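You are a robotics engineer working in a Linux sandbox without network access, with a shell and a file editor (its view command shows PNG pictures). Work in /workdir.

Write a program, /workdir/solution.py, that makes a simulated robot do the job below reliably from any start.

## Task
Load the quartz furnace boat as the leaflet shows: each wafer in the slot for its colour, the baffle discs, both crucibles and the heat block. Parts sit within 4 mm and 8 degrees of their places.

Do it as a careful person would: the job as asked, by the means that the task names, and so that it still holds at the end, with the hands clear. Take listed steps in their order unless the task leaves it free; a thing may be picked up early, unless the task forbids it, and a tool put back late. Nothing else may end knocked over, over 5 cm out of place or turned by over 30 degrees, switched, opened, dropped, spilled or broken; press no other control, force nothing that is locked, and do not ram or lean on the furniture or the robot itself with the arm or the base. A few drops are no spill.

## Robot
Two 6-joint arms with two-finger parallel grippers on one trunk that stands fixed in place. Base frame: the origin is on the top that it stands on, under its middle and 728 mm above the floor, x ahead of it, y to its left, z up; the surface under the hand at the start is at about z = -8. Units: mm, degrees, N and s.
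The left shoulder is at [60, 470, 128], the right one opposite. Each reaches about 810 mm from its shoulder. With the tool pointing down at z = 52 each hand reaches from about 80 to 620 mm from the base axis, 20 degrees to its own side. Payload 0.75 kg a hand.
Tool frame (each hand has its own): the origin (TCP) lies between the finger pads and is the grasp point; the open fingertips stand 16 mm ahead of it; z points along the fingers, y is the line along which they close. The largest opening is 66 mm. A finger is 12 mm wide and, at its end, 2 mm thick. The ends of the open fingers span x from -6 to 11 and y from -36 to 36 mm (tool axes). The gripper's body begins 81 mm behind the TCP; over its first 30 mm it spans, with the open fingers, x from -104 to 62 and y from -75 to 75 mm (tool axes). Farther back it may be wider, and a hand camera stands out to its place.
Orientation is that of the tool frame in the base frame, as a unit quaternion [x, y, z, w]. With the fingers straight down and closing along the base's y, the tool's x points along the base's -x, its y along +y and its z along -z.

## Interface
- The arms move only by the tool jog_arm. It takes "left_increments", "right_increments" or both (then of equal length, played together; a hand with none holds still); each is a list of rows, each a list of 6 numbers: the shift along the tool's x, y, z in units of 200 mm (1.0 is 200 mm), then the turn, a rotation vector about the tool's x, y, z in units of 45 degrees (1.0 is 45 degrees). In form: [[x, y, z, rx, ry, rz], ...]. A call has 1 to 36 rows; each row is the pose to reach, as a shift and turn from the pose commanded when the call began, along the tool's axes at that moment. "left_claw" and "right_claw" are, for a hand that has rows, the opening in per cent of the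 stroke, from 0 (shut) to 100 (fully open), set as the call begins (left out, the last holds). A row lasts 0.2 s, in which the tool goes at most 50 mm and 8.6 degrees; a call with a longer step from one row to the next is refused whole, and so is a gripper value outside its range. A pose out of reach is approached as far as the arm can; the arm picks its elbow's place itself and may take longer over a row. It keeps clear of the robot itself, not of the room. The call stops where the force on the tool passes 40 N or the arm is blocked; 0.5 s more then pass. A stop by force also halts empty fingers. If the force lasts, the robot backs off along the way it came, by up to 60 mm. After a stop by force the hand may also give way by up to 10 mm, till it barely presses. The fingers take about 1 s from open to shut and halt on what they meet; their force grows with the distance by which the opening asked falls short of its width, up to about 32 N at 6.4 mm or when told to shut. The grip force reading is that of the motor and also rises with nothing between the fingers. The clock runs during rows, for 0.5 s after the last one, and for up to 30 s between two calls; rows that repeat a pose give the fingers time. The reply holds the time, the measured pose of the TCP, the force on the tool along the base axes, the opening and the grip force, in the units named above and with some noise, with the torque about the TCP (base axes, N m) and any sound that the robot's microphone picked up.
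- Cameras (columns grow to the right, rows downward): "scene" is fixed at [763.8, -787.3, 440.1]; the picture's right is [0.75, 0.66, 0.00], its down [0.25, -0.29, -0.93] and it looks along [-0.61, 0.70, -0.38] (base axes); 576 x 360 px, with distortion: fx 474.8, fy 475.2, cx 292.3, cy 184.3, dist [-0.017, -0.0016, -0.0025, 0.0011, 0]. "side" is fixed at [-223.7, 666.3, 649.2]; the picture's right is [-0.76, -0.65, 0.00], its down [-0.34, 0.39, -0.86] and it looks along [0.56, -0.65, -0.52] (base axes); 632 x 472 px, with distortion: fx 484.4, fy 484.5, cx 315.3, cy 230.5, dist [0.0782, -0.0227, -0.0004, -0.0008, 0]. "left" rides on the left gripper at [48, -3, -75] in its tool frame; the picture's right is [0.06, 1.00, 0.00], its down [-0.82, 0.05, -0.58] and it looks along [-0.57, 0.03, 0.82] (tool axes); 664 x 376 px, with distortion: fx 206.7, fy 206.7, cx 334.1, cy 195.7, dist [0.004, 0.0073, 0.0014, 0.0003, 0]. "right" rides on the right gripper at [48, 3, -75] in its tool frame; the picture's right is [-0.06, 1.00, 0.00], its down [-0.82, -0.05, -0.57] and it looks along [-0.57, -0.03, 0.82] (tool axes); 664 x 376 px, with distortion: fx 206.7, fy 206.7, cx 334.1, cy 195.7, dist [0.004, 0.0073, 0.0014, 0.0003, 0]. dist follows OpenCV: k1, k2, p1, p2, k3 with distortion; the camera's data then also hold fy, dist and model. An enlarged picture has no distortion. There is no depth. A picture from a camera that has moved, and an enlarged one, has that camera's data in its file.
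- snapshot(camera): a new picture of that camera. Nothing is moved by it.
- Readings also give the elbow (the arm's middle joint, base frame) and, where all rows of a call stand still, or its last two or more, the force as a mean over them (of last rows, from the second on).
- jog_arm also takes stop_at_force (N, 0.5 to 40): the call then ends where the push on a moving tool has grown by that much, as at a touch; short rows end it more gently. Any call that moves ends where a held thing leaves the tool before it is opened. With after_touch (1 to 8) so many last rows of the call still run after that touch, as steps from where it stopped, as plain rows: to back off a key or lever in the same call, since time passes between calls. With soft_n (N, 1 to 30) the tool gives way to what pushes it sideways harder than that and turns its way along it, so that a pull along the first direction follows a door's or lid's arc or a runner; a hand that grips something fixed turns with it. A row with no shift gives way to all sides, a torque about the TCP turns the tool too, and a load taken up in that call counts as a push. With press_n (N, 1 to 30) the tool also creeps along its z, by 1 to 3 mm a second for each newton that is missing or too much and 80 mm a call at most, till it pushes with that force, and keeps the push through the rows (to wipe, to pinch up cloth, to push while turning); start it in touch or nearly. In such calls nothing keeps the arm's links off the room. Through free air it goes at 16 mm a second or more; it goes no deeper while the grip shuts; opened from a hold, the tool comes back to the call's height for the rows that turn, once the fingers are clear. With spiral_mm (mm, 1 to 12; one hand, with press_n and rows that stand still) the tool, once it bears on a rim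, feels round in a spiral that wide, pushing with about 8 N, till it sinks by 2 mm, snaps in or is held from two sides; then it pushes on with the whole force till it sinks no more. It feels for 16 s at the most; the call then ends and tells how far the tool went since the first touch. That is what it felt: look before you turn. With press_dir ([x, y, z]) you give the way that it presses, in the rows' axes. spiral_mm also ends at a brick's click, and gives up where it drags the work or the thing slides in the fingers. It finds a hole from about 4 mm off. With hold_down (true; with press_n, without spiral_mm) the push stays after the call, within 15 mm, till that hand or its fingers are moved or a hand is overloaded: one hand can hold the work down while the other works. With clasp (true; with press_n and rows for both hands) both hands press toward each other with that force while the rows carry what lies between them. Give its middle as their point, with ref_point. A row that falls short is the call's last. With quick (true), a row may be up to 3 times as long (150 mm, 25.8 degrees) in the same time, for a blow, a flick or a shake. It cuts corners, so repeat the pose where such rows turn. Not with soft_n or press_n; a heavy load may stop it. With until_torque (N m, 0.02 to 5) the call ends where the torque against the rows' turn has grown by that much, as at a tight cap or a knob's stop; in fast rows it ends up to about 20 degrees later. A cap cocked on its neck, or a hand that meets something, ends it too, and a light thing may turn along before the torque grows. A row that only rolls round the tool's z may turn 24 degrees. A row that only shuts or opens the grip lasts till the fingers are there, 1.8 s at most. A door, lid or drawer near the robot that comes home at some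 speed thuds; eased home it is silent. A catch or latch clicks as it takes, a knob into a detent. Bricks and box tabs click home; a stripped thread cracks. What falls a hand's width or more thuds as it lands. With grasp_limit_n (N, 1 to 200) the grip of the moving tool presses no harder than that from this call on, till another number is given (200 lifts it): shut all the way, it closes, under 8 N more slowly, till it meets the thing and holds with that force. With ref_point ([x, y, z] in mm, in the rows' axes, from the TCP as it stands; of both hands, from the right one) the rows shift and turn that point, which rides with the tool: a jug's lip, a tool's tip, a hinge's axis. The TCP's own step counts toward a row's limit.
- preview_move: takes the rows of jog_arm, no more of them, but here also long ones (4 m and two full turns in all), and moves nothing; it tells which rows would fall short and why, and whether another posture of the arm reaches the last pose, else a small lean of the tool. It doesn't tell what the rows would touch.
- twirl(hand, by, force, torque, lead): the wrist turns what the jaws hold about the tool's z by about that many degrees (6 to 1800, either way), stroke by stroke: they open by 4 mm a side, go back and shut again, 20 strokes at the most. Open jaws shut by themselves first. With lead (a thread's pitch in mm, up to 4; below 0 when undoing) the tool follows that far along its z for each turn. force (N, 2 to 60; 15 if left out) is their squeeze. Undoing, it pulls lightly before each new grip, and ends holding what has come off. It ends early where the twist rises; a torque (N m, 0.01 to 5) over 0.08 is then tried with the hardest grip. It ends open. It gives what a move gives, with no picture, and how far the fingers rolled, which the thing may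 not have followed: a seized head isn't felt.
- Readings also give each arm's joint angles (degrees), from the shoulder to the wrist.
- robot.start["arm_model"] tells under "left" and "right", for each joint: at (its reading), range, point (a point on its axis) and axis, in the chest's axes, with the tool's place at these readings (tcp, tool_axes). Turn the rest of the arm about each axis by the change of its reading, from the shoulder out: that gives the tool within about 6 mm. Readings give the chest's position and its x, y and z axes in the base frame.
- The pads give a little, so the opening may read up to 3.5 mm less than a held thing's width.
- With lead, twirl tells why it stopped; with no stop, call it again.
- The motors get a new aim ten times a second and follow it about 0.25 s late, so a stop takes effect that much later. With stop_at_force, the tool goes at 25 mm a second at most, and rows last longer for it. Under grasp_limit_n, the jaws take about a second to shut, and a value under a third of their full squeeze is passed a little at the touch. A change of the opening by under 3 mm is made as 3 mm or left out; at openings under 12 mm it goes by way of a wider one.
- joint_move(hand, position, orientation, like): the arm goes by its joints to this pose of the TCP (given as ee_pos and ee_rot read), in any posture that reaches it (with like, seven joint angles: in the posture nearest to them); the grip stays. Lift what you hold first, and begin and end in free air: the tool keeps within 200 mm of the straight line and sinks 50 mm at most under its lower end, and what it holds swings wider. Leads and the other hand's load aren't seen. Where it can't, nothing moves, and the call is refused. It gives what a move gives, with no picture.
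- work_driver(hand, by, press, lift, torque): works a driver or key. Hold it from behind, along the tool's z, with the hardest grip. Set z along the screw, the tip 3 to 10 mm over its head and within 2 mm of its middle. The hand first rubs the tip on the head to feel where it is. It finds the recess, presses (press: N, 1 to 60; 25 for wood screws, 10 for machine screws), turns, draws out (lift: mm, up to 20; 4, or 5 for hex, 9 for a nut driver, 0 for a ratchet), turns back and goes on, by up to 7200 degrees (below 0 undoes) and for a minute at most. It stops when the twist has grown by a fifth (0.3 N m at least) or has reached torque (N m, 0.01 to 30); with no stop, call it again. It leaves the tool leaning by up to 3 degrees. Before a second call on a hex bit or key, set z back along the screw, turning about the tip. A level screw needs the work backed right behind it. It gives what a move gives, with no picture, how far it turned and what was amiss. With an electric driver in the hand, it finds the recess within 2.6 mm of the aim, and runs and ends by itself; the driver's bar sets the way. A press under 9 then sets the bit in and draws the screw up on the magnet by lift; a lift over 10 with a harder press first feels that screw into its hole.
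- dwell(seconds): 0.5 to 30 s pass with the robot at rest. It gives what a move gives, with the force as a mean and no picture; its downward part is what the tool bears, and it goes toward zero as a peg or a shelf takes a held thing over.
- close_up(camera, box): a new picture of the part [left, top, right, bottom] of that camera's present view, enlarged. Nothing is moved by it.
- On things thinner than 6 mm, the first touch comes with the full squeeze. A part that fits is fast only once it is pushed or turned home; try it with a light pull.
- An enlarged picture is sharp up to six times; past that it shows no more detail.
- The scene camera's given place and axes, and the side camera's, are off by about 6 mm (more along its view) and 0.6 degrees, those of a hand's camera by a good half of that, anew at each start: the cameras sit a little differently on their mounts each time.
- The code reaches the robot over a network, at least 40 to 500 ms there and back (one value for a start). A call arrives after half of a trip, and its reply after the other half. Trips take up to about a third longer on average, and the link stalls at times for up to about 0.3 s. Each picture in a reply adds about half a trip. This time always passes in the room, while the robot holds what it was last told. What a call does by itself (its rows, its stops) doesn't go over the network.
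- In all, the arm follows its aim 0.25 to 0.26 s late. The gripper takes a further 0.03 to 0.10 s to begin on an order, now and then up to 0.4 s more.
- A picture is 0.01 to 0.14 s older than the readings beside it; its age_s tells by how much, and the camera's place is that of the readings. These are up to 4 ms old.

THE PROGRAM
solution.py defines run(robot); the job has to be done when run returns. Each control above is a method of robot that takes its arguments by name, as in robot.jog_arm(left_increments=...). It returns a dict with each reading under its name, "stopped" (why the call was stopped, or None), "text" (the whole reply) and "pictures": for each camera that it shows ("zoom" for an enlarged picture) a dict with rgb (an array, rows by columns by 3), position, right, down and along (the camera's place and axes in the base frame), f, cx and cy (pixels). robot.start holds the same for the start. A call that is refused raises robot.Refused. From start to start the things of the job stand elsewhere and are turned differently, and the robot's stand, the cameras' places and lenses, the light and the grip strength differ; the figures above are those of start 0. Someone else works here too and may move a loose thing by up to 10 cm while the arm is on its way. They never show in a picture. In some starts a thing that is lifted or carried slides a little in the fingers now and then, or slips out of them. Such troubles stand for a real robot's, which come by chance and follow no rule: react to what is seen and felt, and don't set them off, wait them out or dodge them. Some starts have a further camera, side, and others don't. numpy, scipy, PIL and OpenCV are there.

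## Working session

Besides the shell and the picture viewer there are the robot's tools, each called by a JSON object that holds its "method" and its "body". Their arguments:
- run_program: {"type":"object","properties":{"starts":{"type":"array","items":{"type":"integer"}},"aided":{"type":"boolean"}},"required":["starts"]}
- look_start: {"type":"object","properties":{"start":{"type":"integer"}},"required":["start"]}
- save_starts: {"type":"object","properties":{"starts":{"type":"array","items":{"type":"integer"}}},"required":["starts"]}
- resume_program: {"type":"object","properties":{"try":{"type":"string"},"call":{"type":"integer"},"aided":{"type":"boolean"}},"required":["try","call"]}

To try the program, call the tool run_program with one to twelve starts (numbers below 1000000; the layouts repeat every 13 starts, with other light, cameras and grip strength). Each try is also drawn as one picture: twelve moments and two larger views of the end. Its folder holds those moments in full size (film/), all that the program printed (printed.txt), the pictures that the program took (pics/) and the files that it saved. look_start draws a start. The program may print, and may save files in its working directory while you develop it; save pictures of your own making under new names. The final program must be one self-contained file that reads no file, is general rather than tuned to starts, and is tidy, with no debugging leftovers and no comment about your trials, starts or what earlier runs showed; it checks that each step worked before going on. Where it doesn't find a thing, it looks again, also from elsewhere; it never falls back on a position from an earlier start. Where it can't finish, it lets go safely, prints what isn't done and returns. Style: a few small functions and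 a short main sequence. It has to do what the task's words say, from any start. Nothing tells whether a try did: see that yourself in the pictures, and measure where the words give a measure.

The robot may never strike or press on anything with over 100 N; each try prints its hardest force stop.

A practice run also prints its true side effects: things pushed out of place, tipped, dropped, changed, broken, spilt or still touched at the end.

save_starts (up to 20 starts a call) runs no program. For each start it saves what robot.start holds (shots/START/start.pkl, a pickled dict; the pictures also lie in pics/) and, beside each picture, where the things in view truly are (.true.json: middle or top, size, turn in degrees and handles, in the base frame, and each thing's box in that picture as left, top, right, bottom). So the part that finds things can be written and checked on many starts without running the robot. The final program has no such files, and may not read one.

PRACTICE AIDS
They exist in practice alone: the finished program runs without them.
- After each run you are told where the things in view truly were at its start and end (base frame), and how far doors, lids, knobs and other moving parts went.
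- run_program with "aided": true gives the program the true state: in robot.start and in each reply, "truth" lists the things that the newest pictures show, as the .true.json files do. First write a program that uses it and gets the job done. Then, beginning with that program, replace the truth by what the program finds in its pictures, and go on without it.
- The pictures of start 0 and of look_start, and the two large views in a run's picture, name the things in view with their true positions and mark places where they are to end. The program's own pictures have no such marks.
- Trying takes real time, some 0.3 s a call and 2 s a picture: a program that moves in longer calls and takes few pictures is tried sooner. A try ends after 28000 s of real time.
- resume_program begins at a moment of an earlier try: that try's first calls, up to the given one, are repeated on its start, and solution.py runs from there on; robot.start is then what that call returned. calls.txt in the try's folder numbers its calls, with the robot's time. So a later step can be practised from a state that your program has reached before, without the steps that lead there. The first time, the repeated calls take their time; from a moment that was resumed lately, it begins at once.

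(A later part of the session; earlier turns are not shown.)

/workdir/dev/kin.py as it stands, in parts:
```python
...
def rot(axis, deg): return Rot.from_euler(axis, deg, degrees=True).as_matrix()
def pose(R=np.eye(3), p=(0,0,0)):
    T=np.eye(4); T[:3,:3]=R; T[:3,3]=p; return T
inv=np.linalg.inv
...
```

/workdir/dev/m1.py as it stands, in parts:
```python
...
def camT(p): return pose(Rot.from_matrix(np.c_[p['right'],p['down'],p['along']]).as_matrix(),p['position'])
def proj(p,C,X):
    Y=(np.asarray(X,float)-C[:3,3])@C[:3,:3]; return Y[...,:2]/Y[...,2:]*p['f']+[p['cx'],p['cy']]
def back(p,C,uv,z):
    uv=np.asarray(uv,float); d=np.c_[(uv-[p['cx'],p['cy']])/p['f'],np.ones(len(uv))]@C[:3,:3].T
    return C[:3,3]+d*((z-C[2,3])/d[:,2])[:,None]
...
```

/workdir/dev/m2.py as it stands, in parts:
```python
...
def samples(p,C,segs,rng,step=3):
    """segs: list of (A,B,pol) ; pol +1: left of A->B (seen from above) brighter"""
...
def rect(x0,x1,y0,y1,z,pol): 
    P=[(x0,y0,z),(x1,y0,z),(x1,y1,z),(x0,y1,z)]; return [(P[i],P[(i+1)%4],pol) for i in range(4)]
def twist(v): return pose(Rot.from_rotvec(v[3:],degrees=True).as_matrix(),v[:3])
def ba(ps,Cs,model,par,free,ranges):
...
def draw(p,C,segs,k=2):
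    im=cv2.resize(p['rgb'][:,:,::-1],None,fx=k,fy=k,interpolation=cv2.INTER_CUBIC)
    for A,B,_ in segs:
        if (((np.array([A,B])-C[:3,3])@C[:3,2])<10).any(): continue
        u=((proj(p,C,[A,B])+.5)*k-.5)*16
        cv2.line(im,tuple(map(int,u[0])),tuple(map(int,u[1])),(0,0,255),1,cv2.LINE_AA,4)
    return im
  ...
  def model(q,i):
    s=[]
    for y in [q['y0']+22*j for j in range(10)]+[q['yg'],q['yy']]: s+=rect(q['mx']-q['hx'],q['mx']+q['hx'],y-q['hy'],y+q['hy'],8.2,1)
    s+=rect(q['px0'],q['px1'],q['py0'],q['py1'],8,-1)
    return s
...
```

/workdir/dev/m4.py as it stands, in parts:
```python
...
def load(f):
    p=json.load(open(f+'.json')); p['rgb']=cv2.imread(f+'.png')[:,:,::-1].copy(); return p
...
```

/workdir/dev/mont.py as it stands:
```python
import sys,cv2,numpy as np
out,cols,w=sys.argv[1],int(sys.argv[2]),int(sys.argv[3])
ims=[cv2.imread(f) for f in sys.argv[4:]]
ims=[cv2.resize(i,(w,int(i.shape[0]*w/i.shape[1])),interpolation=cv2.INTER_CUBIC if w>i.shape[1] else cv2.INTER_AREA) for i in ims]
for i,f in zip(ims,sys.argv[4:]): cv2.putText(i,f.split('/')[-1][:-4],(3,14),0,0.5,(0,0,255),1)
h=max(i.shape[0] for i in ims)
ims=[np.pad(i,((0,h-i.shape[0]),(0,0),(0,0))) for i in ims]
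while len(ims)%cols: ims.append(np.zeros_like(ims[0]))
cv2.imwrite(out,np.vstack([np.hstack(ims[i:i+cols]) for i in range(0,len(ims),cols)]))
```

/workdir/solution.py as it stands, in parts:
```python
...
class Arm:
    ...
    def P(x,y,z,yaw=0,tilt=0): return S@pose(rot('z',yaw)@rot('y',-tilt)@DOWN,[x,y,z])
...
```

```bash
cd /workdir; python3 - <<'E'
import pickle,glob,numpy as np
np.set_printoptions(precision=2,suppress=True,linewidth=200)
for f in sorted(glob.glob('runs/*/fr.pkl')):
    S,D=pickle.load(open(f,'rb')); print(f)
    for d,u in zip(D[::2],D[1::2]): print(d[1].round(0),'dn',d[2][:3],'band',(u[2]-d[2]))
E
```

```text
runs/008_start0/fr.pkl
[  5. -29. 140.   0.  69. -87.] dn [-0.08 -0.22 -0.08] band [-0.2   1.13  0.93  0.1  -0.61 -0.15]
[  4.  -6. 119.   0.  66. -88.] dn [-0.04 -0.26  0.21] band [-0.04  1.79  0.65  0.02 -0.42 -0.06]
[ 37.  -4. 117.   0.  66.  34.] dn [ 0.06 -0.04 -0.2 ] band [-0.01  1.83  0.84 -0.   -0.7  -0.  ]
[58. 22. 83.  0. 76. 55.] dn [-0.02  0.32 -0.19] band [-0.    1.14  1.07 -0.09 -0.62  0.02]
[ 40.  35.  71.  28. 109.  39.] dn [ 0.24  0.39 -0.38] band [-0.05  1.65  1.09 -0.28 -0.76 -0.51]
[ 72.   5. 119. -56.  53. 104.] dn [0.   0.22 0.07] band [-0.1   1.81  0.72 -0.1  -0.57  0.06]
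[ 70.  31.  79.  31.  31. -43.] dn [0.13 0.42 0.04] band [-0.04  1.76  0.92  0.17 -0.58 -0.26]
[ 59.  37.  75.  65.  31. -80.] dn [0.18 0.25 0.23] band [-0.03  2.17  0.62  0.49 -0.37 -0.5 ]
runs/008_start11/fr.pkl
[ 19. -22. 135.   0.  67. -73.] dn [ 0.23 -0.05 -0.25] band [-0.02  1.18  1.08  0.05 -0.58 -0.05]
[ 13.  -0. 113.   0.  67. -79.] dn [ 0.18  0.08 -0.17] band [-0.08  1.62  1.    0.   -0.3  -0.09]
[ 42.   5. 106.   0.  68.  39.] dn [-0.25  0.04 -0.05] band [ 0.06  1.75  1.03 -0.13 -0.43  0.22]
[59. 34. 63.  0. 83. 57.] dn [-0.2   0.25  0.15] band [ 0.06  0.45  1.1  -0.11 -0.54  0.08]
[ 43.  48.  48.  31. 117.  47.] dn [ 0.17  0.53 -0.22] band [-0.04  0.47  1.21 -0.29 -0.61 -0.54]
[ 71.  15. 105. -54.  55. 100.] dn [ 0.02  0.28 -0.1 ] band [-0.03  1.91  1.05 -0.17 -0.72  0.27]
[ 70.  44.  56.  25.  40. -36.] dn [ 0.15  0.61 -0.28] band [ 0.01  1.06  1.45  0.26 -0.65 -0.4 ]
[ 60.  50.  51.  50.  36. -62.] dn [ 0.12  0.5  -0.22] band [-0.01  1.34  0.93  0.43 -0.43 -0.43]
runs/008_start2/fr.pkl
[ 33. -35. 143.   0.  72. -57.] dn [10.61 11.66 -8.7 ] band [ 0.15  1.07  1.39 -0.03 -0.95  0.16]
[ 19. -12. 125.   0.  67. -71.] dn [ 3.56  3.97 -4.7 ] band [ 0.01  1.85  0.96  0.09 -0.67 -0.03]
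[ 51.  -1. 113.   0.  68.  51.] dn [ -4.87  11.72 -15.33] band [-0.02  1.84  0.33  0.02 -0.61 -0.02]
[65. 31. 66.  0. 83. 65.] dn [-11.47  18.37 -26.51] band [-0.03  0.48 -3.1   0.08  1.25  0.  ]
[ 48.  39.  63.  34. 108.  50.] dn [ -9.99  10.31 -16.88] band [-0.07  1.29 -0.5   0.03 -0.49  0.41]
[ 80.  15. 103. -51.  64. 105.] dn [-12.12  11.99 -18.25] band [ 0.    2.46  0.67 -1.1  -0.56  1.18]
[ 76.  44.  53.  16.  39. -23.] dn [-11.76  14.49 -19.71] band [-0.03  0.65 -3.45  1.42  1.89 -1.95]
[ 66.  47.  56.  45.  29. -54.] dn [-11.31   2.76  -1.35] band [ 0.02  1.49  0.77  2.23  0.44 -2.92]
runs/008_start7/fr.pkl
[ 10. -37. 143.   0.  74. -77.] dn [-0.28 -0.23 -0.16] band [ 0.79  0.9   0.74 -0.21 -0.28  0.84]
[  4. -12. 124.   0.  68. -83.] dn [0.1  0.11 0.04] band [-0.22  1.45  0.68  0.02 -0.34 -0.22]
[ 39.  -6. 118.   0.  68.  42.] dn [0.12 0.07 0.13] band [-0.05  1.78  0.24  0.02 -0.06  0.06]
[58. 22. 80.  0. 78. 61.] dn [ 0.07  0.42 -0.19] band [-0.03  0.99  1.04 -0.02 -0.44 -0.03]
[ 40.  33.  74.  30. 107.  43.] dn [ 0.03  0.41 -0.24] band [ 0.    1.49  0.74 -0.27 -0.5  -0.28]
[ 73.   7. 115. -53.  59. 105.] dn [-0.03  0.26 -0.14] band [-0.02  1.81  1.03 -0.48 -0.61  0.41]
[ 69.  33.  73.  24.  32. -33.] dn [-0.01  0.34 -0.03] band [-0.    1.52  0.65  0.23 -0.37 -0.17]
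[ 59.  38.  73.  59.  28. -72.] dn [ 0.14  0.61 -0.17] band [-0.2   1.87  0.84  0.25 -0.44 -0.25]
```

```bash
cd /workdir; head -18 runs/008_start2/calls.txt | tr '\n' ';'; echo; head -4 runs/008_start0/calls.txt; ls runs/008_start2/film; python3 dev/mont.py dev/b.png 3 560 runs/008_start2/film/0[345]*.png runs/008_start2/pics/000_side.png shots/15/pics/000_scene.png shots/15/pics/000_side.png;  python3 dev/mont.py dev/a.png 4 480 $(for s in 0 7 11; do ls runs/008_start$s/pics/*zoom.png | tail -4; done) $(ls runs/008_start7/pics/*zoom.png | sed -n '1p;3p;4p;6p')
```

```text
1 2.5 s joint_move;2 3.8 s joint_move;3 4.8 s jog_arm;4 4.9 s close_up;5 5.0 s close_up;6 6.6 s jog_arm;7 6.7 s close_up;8 7.7 s jog_arm;9 7.7 s close_up;10 7.8 s close_up;11 9.6 s jog_arm;12 9.7 s close_up;13 11.9 s jog_arm;14 14.7 s jog_arm;15 17.3 s jog_arm;16 17.4 s close_up;17 19.2 s jog_arm;18 20.8 s jog_arm;
1 2.0 s joint_move
2 4.2 s joint_move
3 5.6 s jog_arm
4 6.1 s close_up
00_0s.png
01_7s.png
02_12s.png
03_17s.png
04_23s.png
05_28s.png
06_34s.png
07_41s.png
08_48s.png
09_55s.png
10_61s.png
11_66s.png
```

View /workdir/dev/b.png

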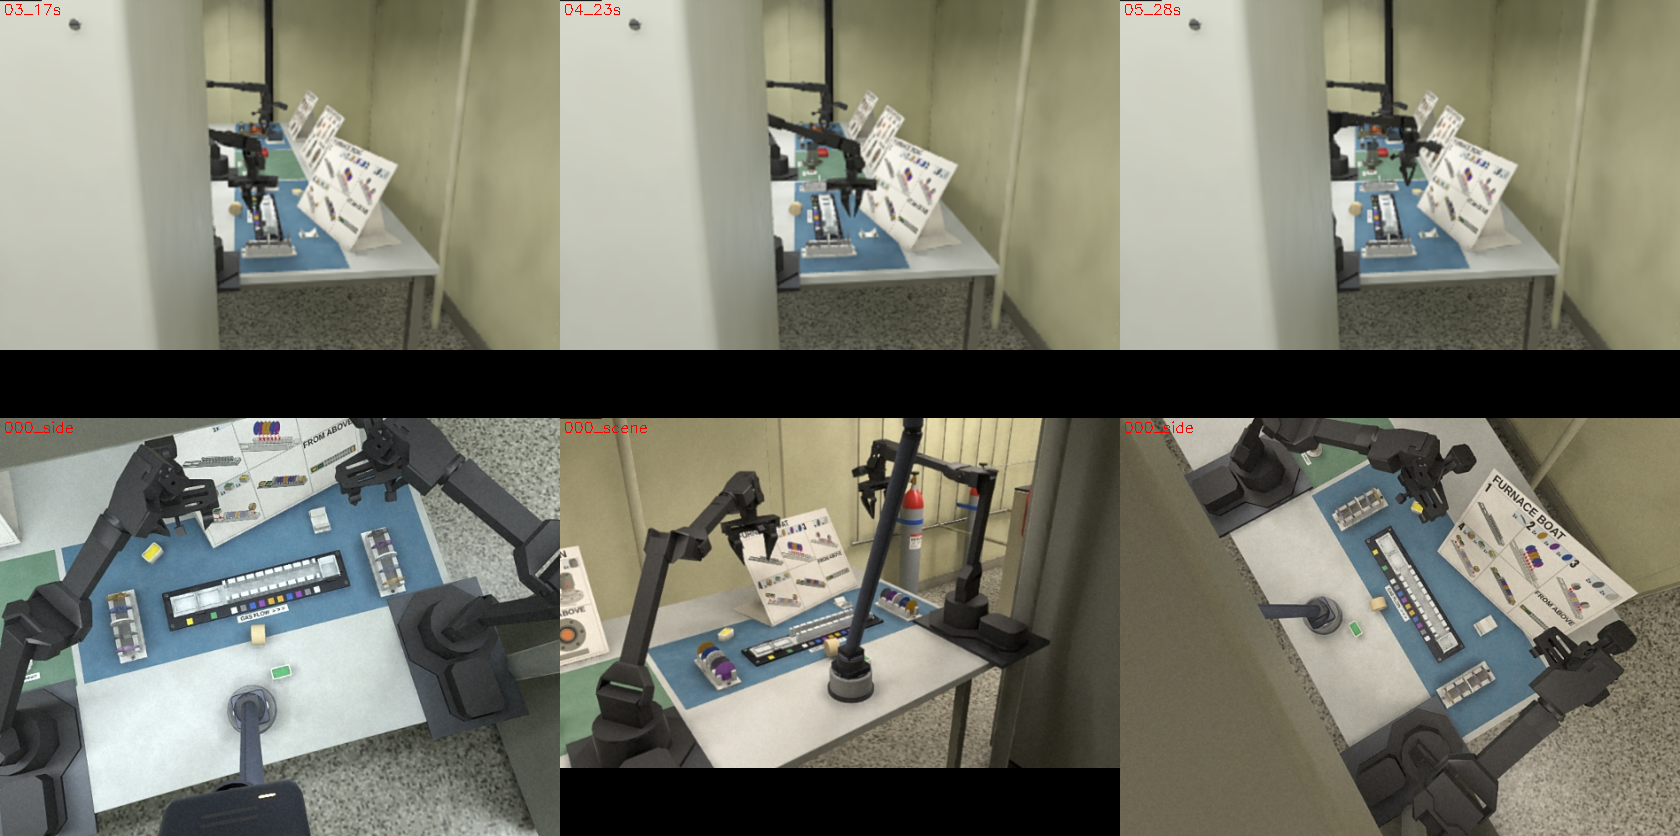

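View /workdir/dev/a.png

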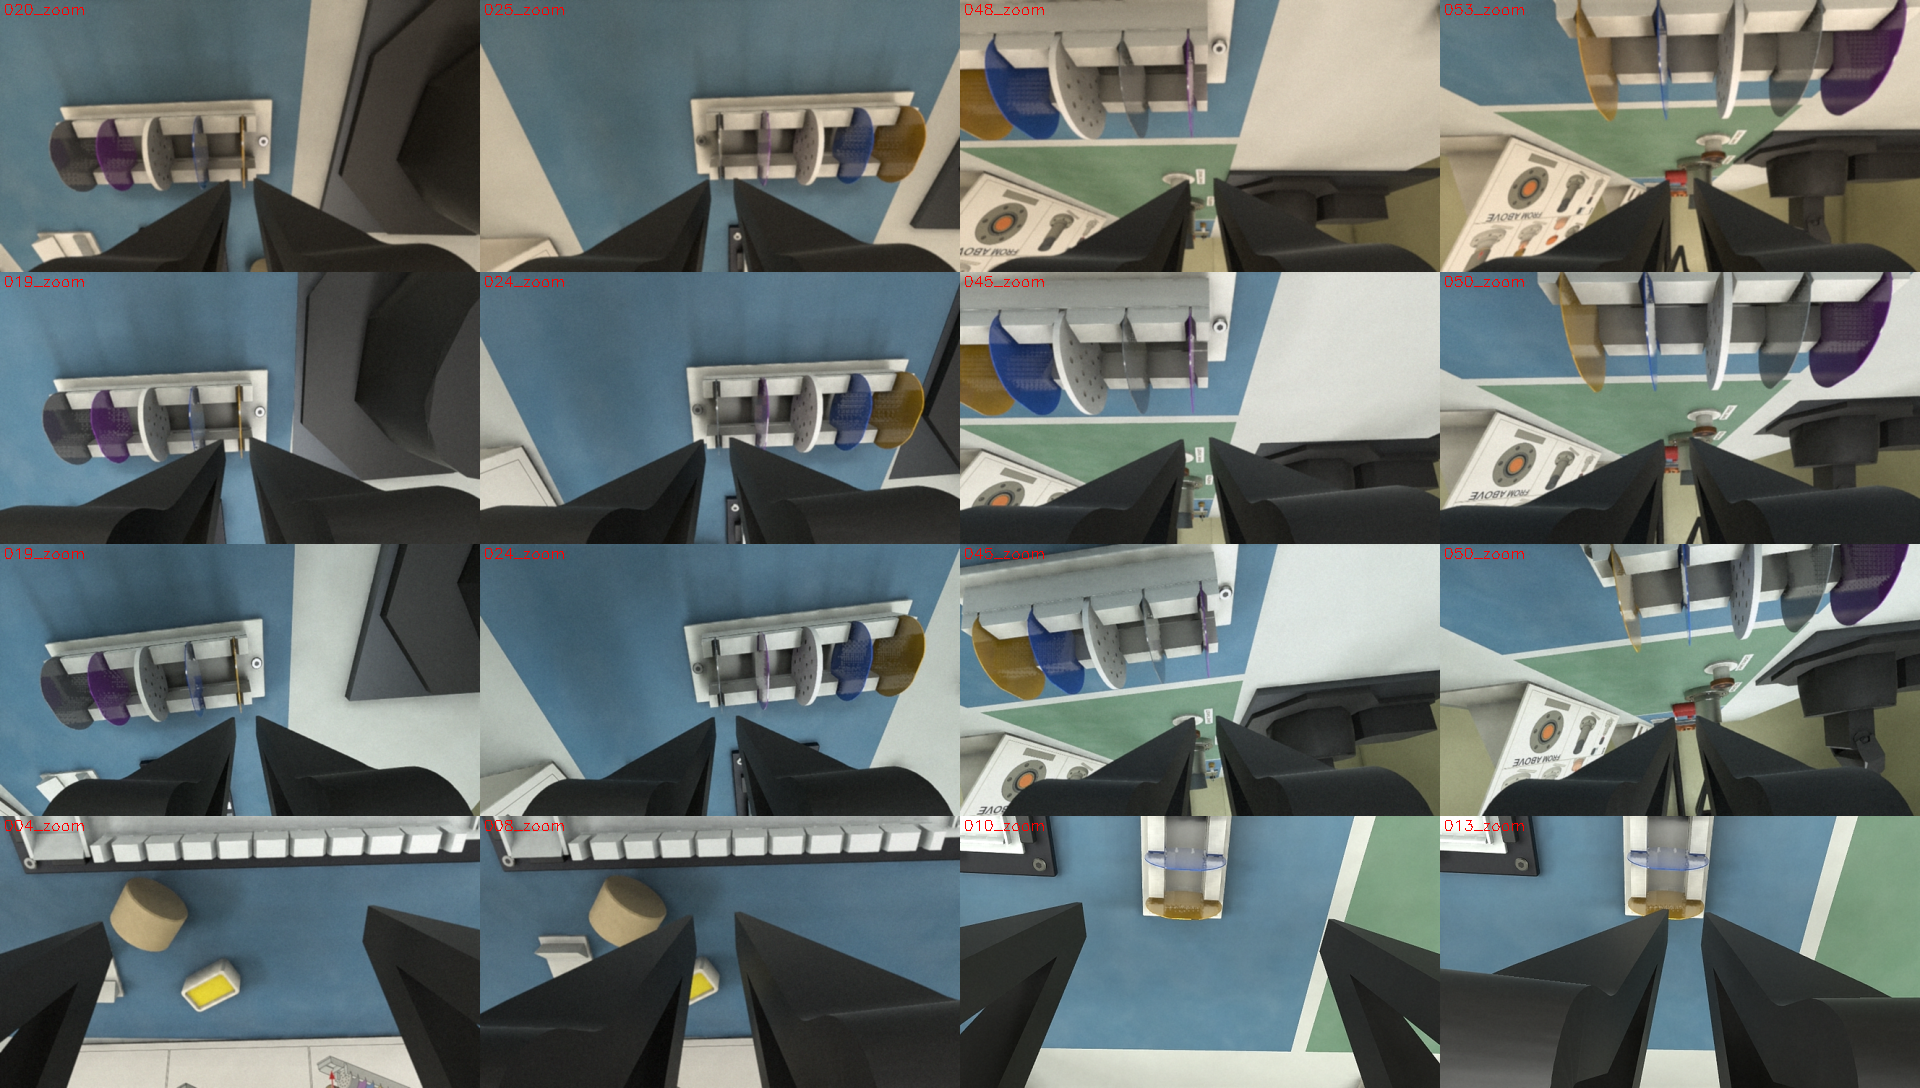

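```bash
cd /workdir
cat > dev/m6.py <<'E'
from m2 import *
import itertools
def finger(q,o):
    s=[]
    for k in(-1,1):
        f=lambda x,d,z:(x,k*(o/2+d),z)
        A,B,C=f(q['a'],q['d'],16),f(q['b'],q['d2'],16),f(q['a'],q['t'],16)
        O=f(q['ox'],q['oy'],-14); I=f(q['ix'],q['iy'],-24)
        s+=[(O,C,-k),(C,A,-k),(A,B,-k),(B,I,-k)]
    return s
par=dict(a=5,b=-5,d=0,d2=0,t=2,ox=15,oy=15,ix=-12,iy=4)
def score(p,im,C,segs):
    tot=0
    A=np.array([s[0] for s in segs]);B=np.array([s[1] for s in segs]);pol=np.array([s[2] for s in segs])
    a,b=proj(p,C,A),proj(p,C,B); d=b-a; d/=np.linalg.norm(d,axis=1)[:,None]; n=np.c_[d[:,1],-d[:,0]]*pol[:,None]
    t=np.linspace(.1,.9,8)[:,None,None]; u=a+t*(b-a)
    g=lambda w:cv2.remap(im,*np.float32(w).transpose(2,0,1),cv2.INTER_LINEAR,borderMode=cv2.BORDER_REPLICATE)
    return sum((g(u+r*n)-g(u-r*n)).mean() for r in (3,8))
sets=[]
for s in (0,2,7,11):
    Lg=pickle.load(open(f'runs/008_start{s}/log.pkl','rb'))
    for side in('right','left'):
        ps=[p for p in Lg if p['side']==side and p['tag'] in('f66','f10')]
        C=inv(ps[1]['tool'])@camT(ps[1]); ims=[np.minimum(p['rgb'].max(2),90).astype(np.float32) for p in ps]
        sc=[(abs(sum(score(p,im,pose(p=d)@C,finger(par,p['opening'])) for p,im in zip(ps,ims))),d) for d in itertools.product(np.arange(-12,13,1.5),np.arange(-9,10,1),np.arange(-10,11,2.5))]
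        sets.append([ps,C,pose(p=max(sc)[1])@C])
print('sign',score(ps[0],ims[0],sets[-1][2],finger(par,66)))
sg=np.sign(score(ps[0],ims[0],sets[-1][2],finger(par,66)))
F=lambda q,o:[(a,b,c*sg) for a,b,c in finger(q,o)]
free=list(par)
for rng in (25,16,10,6,4,3,2):
    obs=[[samples(p,C,F(par,p['opening']),rng,1) for p in ps] for ps,_,C in sets]
    def res(v):
        q=dict(zip(free,v));out=[]
        for i,((ps,C0,C),os) in enumerate(zip(sets,obs)):
            Cn=C@twist(v[len(free)+6*i:][:6])
            for p,o in zip(ps,os):
                g=np.array([s[:2] for s in F(q,p['opening'])])[o[:,0].astype(int)]
                r=((proj(p,Cn,g[:,0]+o[:,1:2]*(g[:,1]-g[:,0]))-o[:,2:4])*o[:,4:]).sum(1); c=max(.5,rng/4)
                out.append(np.sign(r)*c*np.sqrt(np.log1p((r/c)**2)))
            out.append((Cn-C0)[:3,3]*.1); out.append(Rot.from_matrix(Cn[:3,:3]@C0[:3,:3].T).as_rotvec(degrees=True)*1.5)
        return np.concatenate(out)
    r=least_squares(res,np.r_[list(par.values()),np.zeros(6*len(sets))],max_nfev=20)
    par=dict(zip(free,r.x))
    for i,s in enumerate(sets): s[2]=s[2]@twist(r.x[len(free)+6*i:][:6])
print(np.median(abs(r.fun)),{k:round(float(v),2) for k,v in par.items()})
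for ps,C0,C in sets: print((C-C0)[:3,3],Rot.from_matrix(C[:3,:3]@C0[:3,:3].T).as_rotvec(degrees=True),[p['opening'] for p in ps])
cv2.imwrite('dev/a.png',np.vstack([np.hstack([draw(p,C,F(par,p['opening']),1) for p in ps]) for ps,_,C in sets[4:6]]))
E
python3 dev/m6.py
```

```text
sign 51.069733
0.18769155760090633 {'a': 7.05, 'b': -2.91, 'd': -0.07, 'd2': -0.13, 't': 1.52, 'ox': 12.89, 'oy': 15.05, 'ix': -17.56, 'iy': 3.98}
[ 3.82 -0.03  5.6 ] [ 0.04 -0.02 -0.05] [66.0, 10.4]
[-2.47 -0.86 -1.59] [-0.01 -0.24  0.26] [66.0, 9.5]
[-2.56 -4.53  5.69] [ 0.24 -0.15  0.23] [65.9, 10.4]
[-0.65  0.83 -2.61] [ 0.2  -0.08 -0.05] [65.9, 9.1]
[-1.95  1.86  5.89] [-0.09  0.05  0.21] [66.0, 10.5]
[-2.67 -1.87 -2.06] [ 0.27  0.47 -0.44] [66.0, 9.9]
[ 4.3  -1.48  0.01] [ 0.32 -0.01 -0.14] [66.0, 9.5]
[ 2.19 -2.37 -2.31] [-0.36  0.21 -0.64] [66.0, 9.4]
```

View /workdir/dev/a.png

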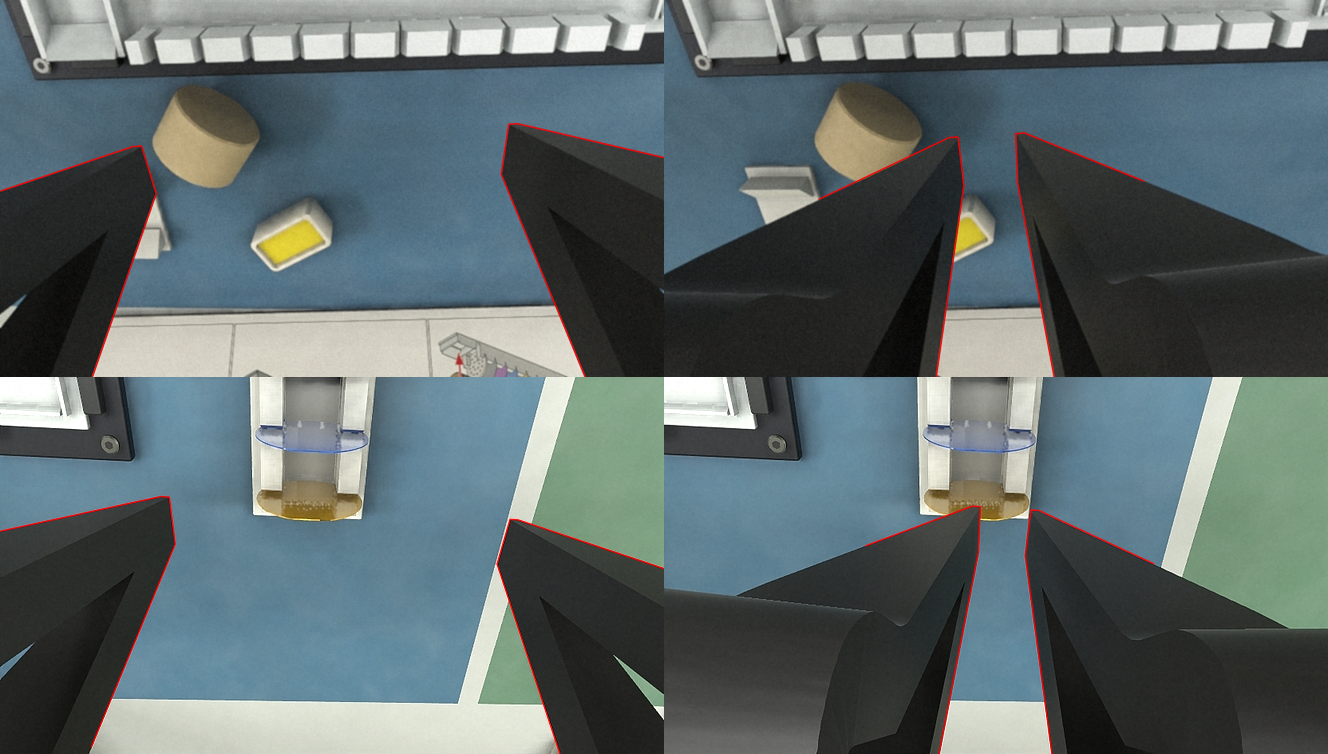

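```bash
cd /workdir; cat > dev/m7.py <<'E'
from m2 import *
import itertools
ps0,Cs0,_=pickle.load(open('dev/cs3.pkl','rb'))
print(back(ps0[8],Cs0[8],(np.array([(174,275),(458,510),(646,412)])+[4,0])/1.5,0))
print('vstand',back(ps0[9],Cs0[9],(np.array([(1172-860,1343-1070),(1310-860,1392-1070),(1392-860,1358-1070)])+[4,0])/1.5,0))
def slab(C,x0,x1,y0,y1,z0,z1,pol):
    c=C[:3,3]; out=[]
    for (A,B,_),face in zip(rect(x0,x1,y0,y1,z1,pol),[c[1]<y0,c[0]>x1,c[1]>y1,c[0]<x0]):
        z=z0 if face else z1; out.append(((*A[:2],z),(*B[:2],z),pol))
    return out
def modelC(q,C):
    s=slab(C,-q['rl'],q['rl'],-q['rw'],q['rw'],0,q['rz'],1)
    c=C[:3,3]
    if abs(c[0])>300: 
        s=[s[2],s[3],((-q['rl'],q['rw'],q['rz']),(-q['rl'],-q['rw'],q['rz']),1),((-q['rl'],-q['rw'],q['rz']),(-70,-q['rw'],q['rz']),1)]
        for k in(-1,1): s+=rect(-q['re'],-60-q['g'],k*q['rt']-q['tw'],k*q['rt']+q['tw'],q['rtz'],1)
    else:
        s=[s[0]]+([s[1]] if c[0]>20 else [])+([s[3]] if c[0]<-20 else [])
        for j in range(4):
            x=-45+30*j
            if abs(x-c[0])<25:
                for k in(-1,1): s+=rect(x-10,x+10,k*q['rt']-q['tw'],k*q['rt']+q['tw'],q['rtz'],1)[::2]
    for x in (-60,-30,30,60):
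        if abs(x-c[0])>25:
            a=np.radians(np.arange(-60,50,10)); P=[(x+.5*np.sign(x-c[0]),25.4*np.sin(t),q['wz']+25.4*np.cos(t)) for t in a]
            s+=[(P[j],P[j+1],0) for j in range(len(P)-1)]
    return s
def score(p,im,C,segs):
    segs=[s for s in segs if s[2]]
    A=np.array([s[0] for s in segs]);B=np.array([s[1] for s in segs]);pol=np.array([s[2] for s in segs])
    a,b=proj(p,C,A),proj(p,C,B); d=b-a; d/=np.linalg.norm(d,axis=1)[:,None]; n=np.c_[d[:,1],-d[:,0]]*pol[:,None]
    t=np.linspace(.02,.98,12)[:,None,None]; u=a+t*(b-a)
    g=lambda w:cv2.remap(im,*np.float32(w).transpose(2,0,1),cv2.INTER_LINEAR,borderMode=cv2.BORDER_REPLICATE)
    return sum((np.clip(g(u+r*n)-g(u-r*n),-60,60)*np.linalg.norm(A-B,axis=1)**.5).mean() for r in (3,7))
par=dict(rl=85,rw=30,rz=4,re=69.3,g=2.5,rt=18.6,tw=5.1,rtz=32,wz=35.3)
ps=[];Cs=[];C0s=[]
for s in (0,7,11):
    Lg=pickle.load(open(f'runs/008_start{s}/log.pkl','rb')); Ss,_=pickle.load(open(f'runs/008_start{s}/fr.pkl','rb'))
    for i,p in enumerate([p for p in Lg if p['tag']=='rack'][:3]):
        C=inv(Ss@pose(p=[-15,305 if i>1 else -305,0]))@camT(p); im=p['rgb'].min(2).astype(np.float32); sg=modelC(par,C)
        f=lambda d:pose(rot('z',d[3])@C[:3,:3],C[:3,3]+d[:3])
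        d=max((score(p,im,f(d),sg),d) for d in itertools.product(range(-21,22,3),range(-21,22,3),range(-24,10,8),range(-6,7,2)))[1]
        ps.append(p);Cs.append(f(d));C0s.append(C)
ps.append(ps0[8]);Cs.append(pose(p=[15,-305,0])@Cs0[8]);C0s.append(Cs[-1])
CC=Cs; model=lambda q,i:modelC(q,CC[i])
Cs=ba(ps,Cs,model,par,[],[10,8,5]); Cs=ba(ps,Cs,model,par,list(par),[6,5,4,3,2,2])
for C,C0 in zip(Cs,C0s): print((C-C0)[:3,3],Rot.from_matrix(C[:3,:3]@C0[:3,:3].T).as_rotvec(degrees=True))
ims=[draw(ps[i],Cs[i],model(par,i),1.3)[:460,:745] for i in (0,5,7,9)]
cv2.imwrite('dev/a.png',np.vstack([np.hstack(ims[i:i+2]) for i in (0,2)]))
E
python3 dev/m7.py
```

```text
[[ 70.59 333.25   0.  ]
 [-95.43 334.36   0.  ]
 [-96.76 275.2    0.  ]]
vstand [[ 156.25 -173.77    0.  ]
 [  95.96 -172.9     0.  ]
 [  96.16 -211.61    0.  ]]
med 0.284 {}
med 0.192 {'rl': 78.78, 'rw': 26.18, 'rz': 4.36, 're': 69.03, 'g': 2.34, 'rt': 18.78, 'tw': 5.15, 'rtz': 33.52, 'wz': 36.11}
[-12.01 -24.05 -10.79] [ 4.83 -5.54  0.42]
[  3.95 -17.97 -12.39] [3.68 0.96 1.88]
[ 16.17 -18.93 -19.78] [-1.18  1.97  4.91]
[-17.37 -24.38  -5.7 ] [ 4.63 -6.11 -0.05]
[  3.69 -10.82 -10.75] [1.96 2.38 1.72]
[ -0.12   4.66 -20.22] [ 0.97 -2.02  1.54]
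[ -2.44 -20.57 -10.68] [ 8.18  0.16 -2.27]
[  4.1  -22.17 -10.72] [ 8.36  3.37 -1.67]
[  6.81 -10.73 -10.  ] [ 2.58  1.6  -1.9 ]
[1.66 3.15 5.2 ] [-0.05  0.28 -0.16]
```

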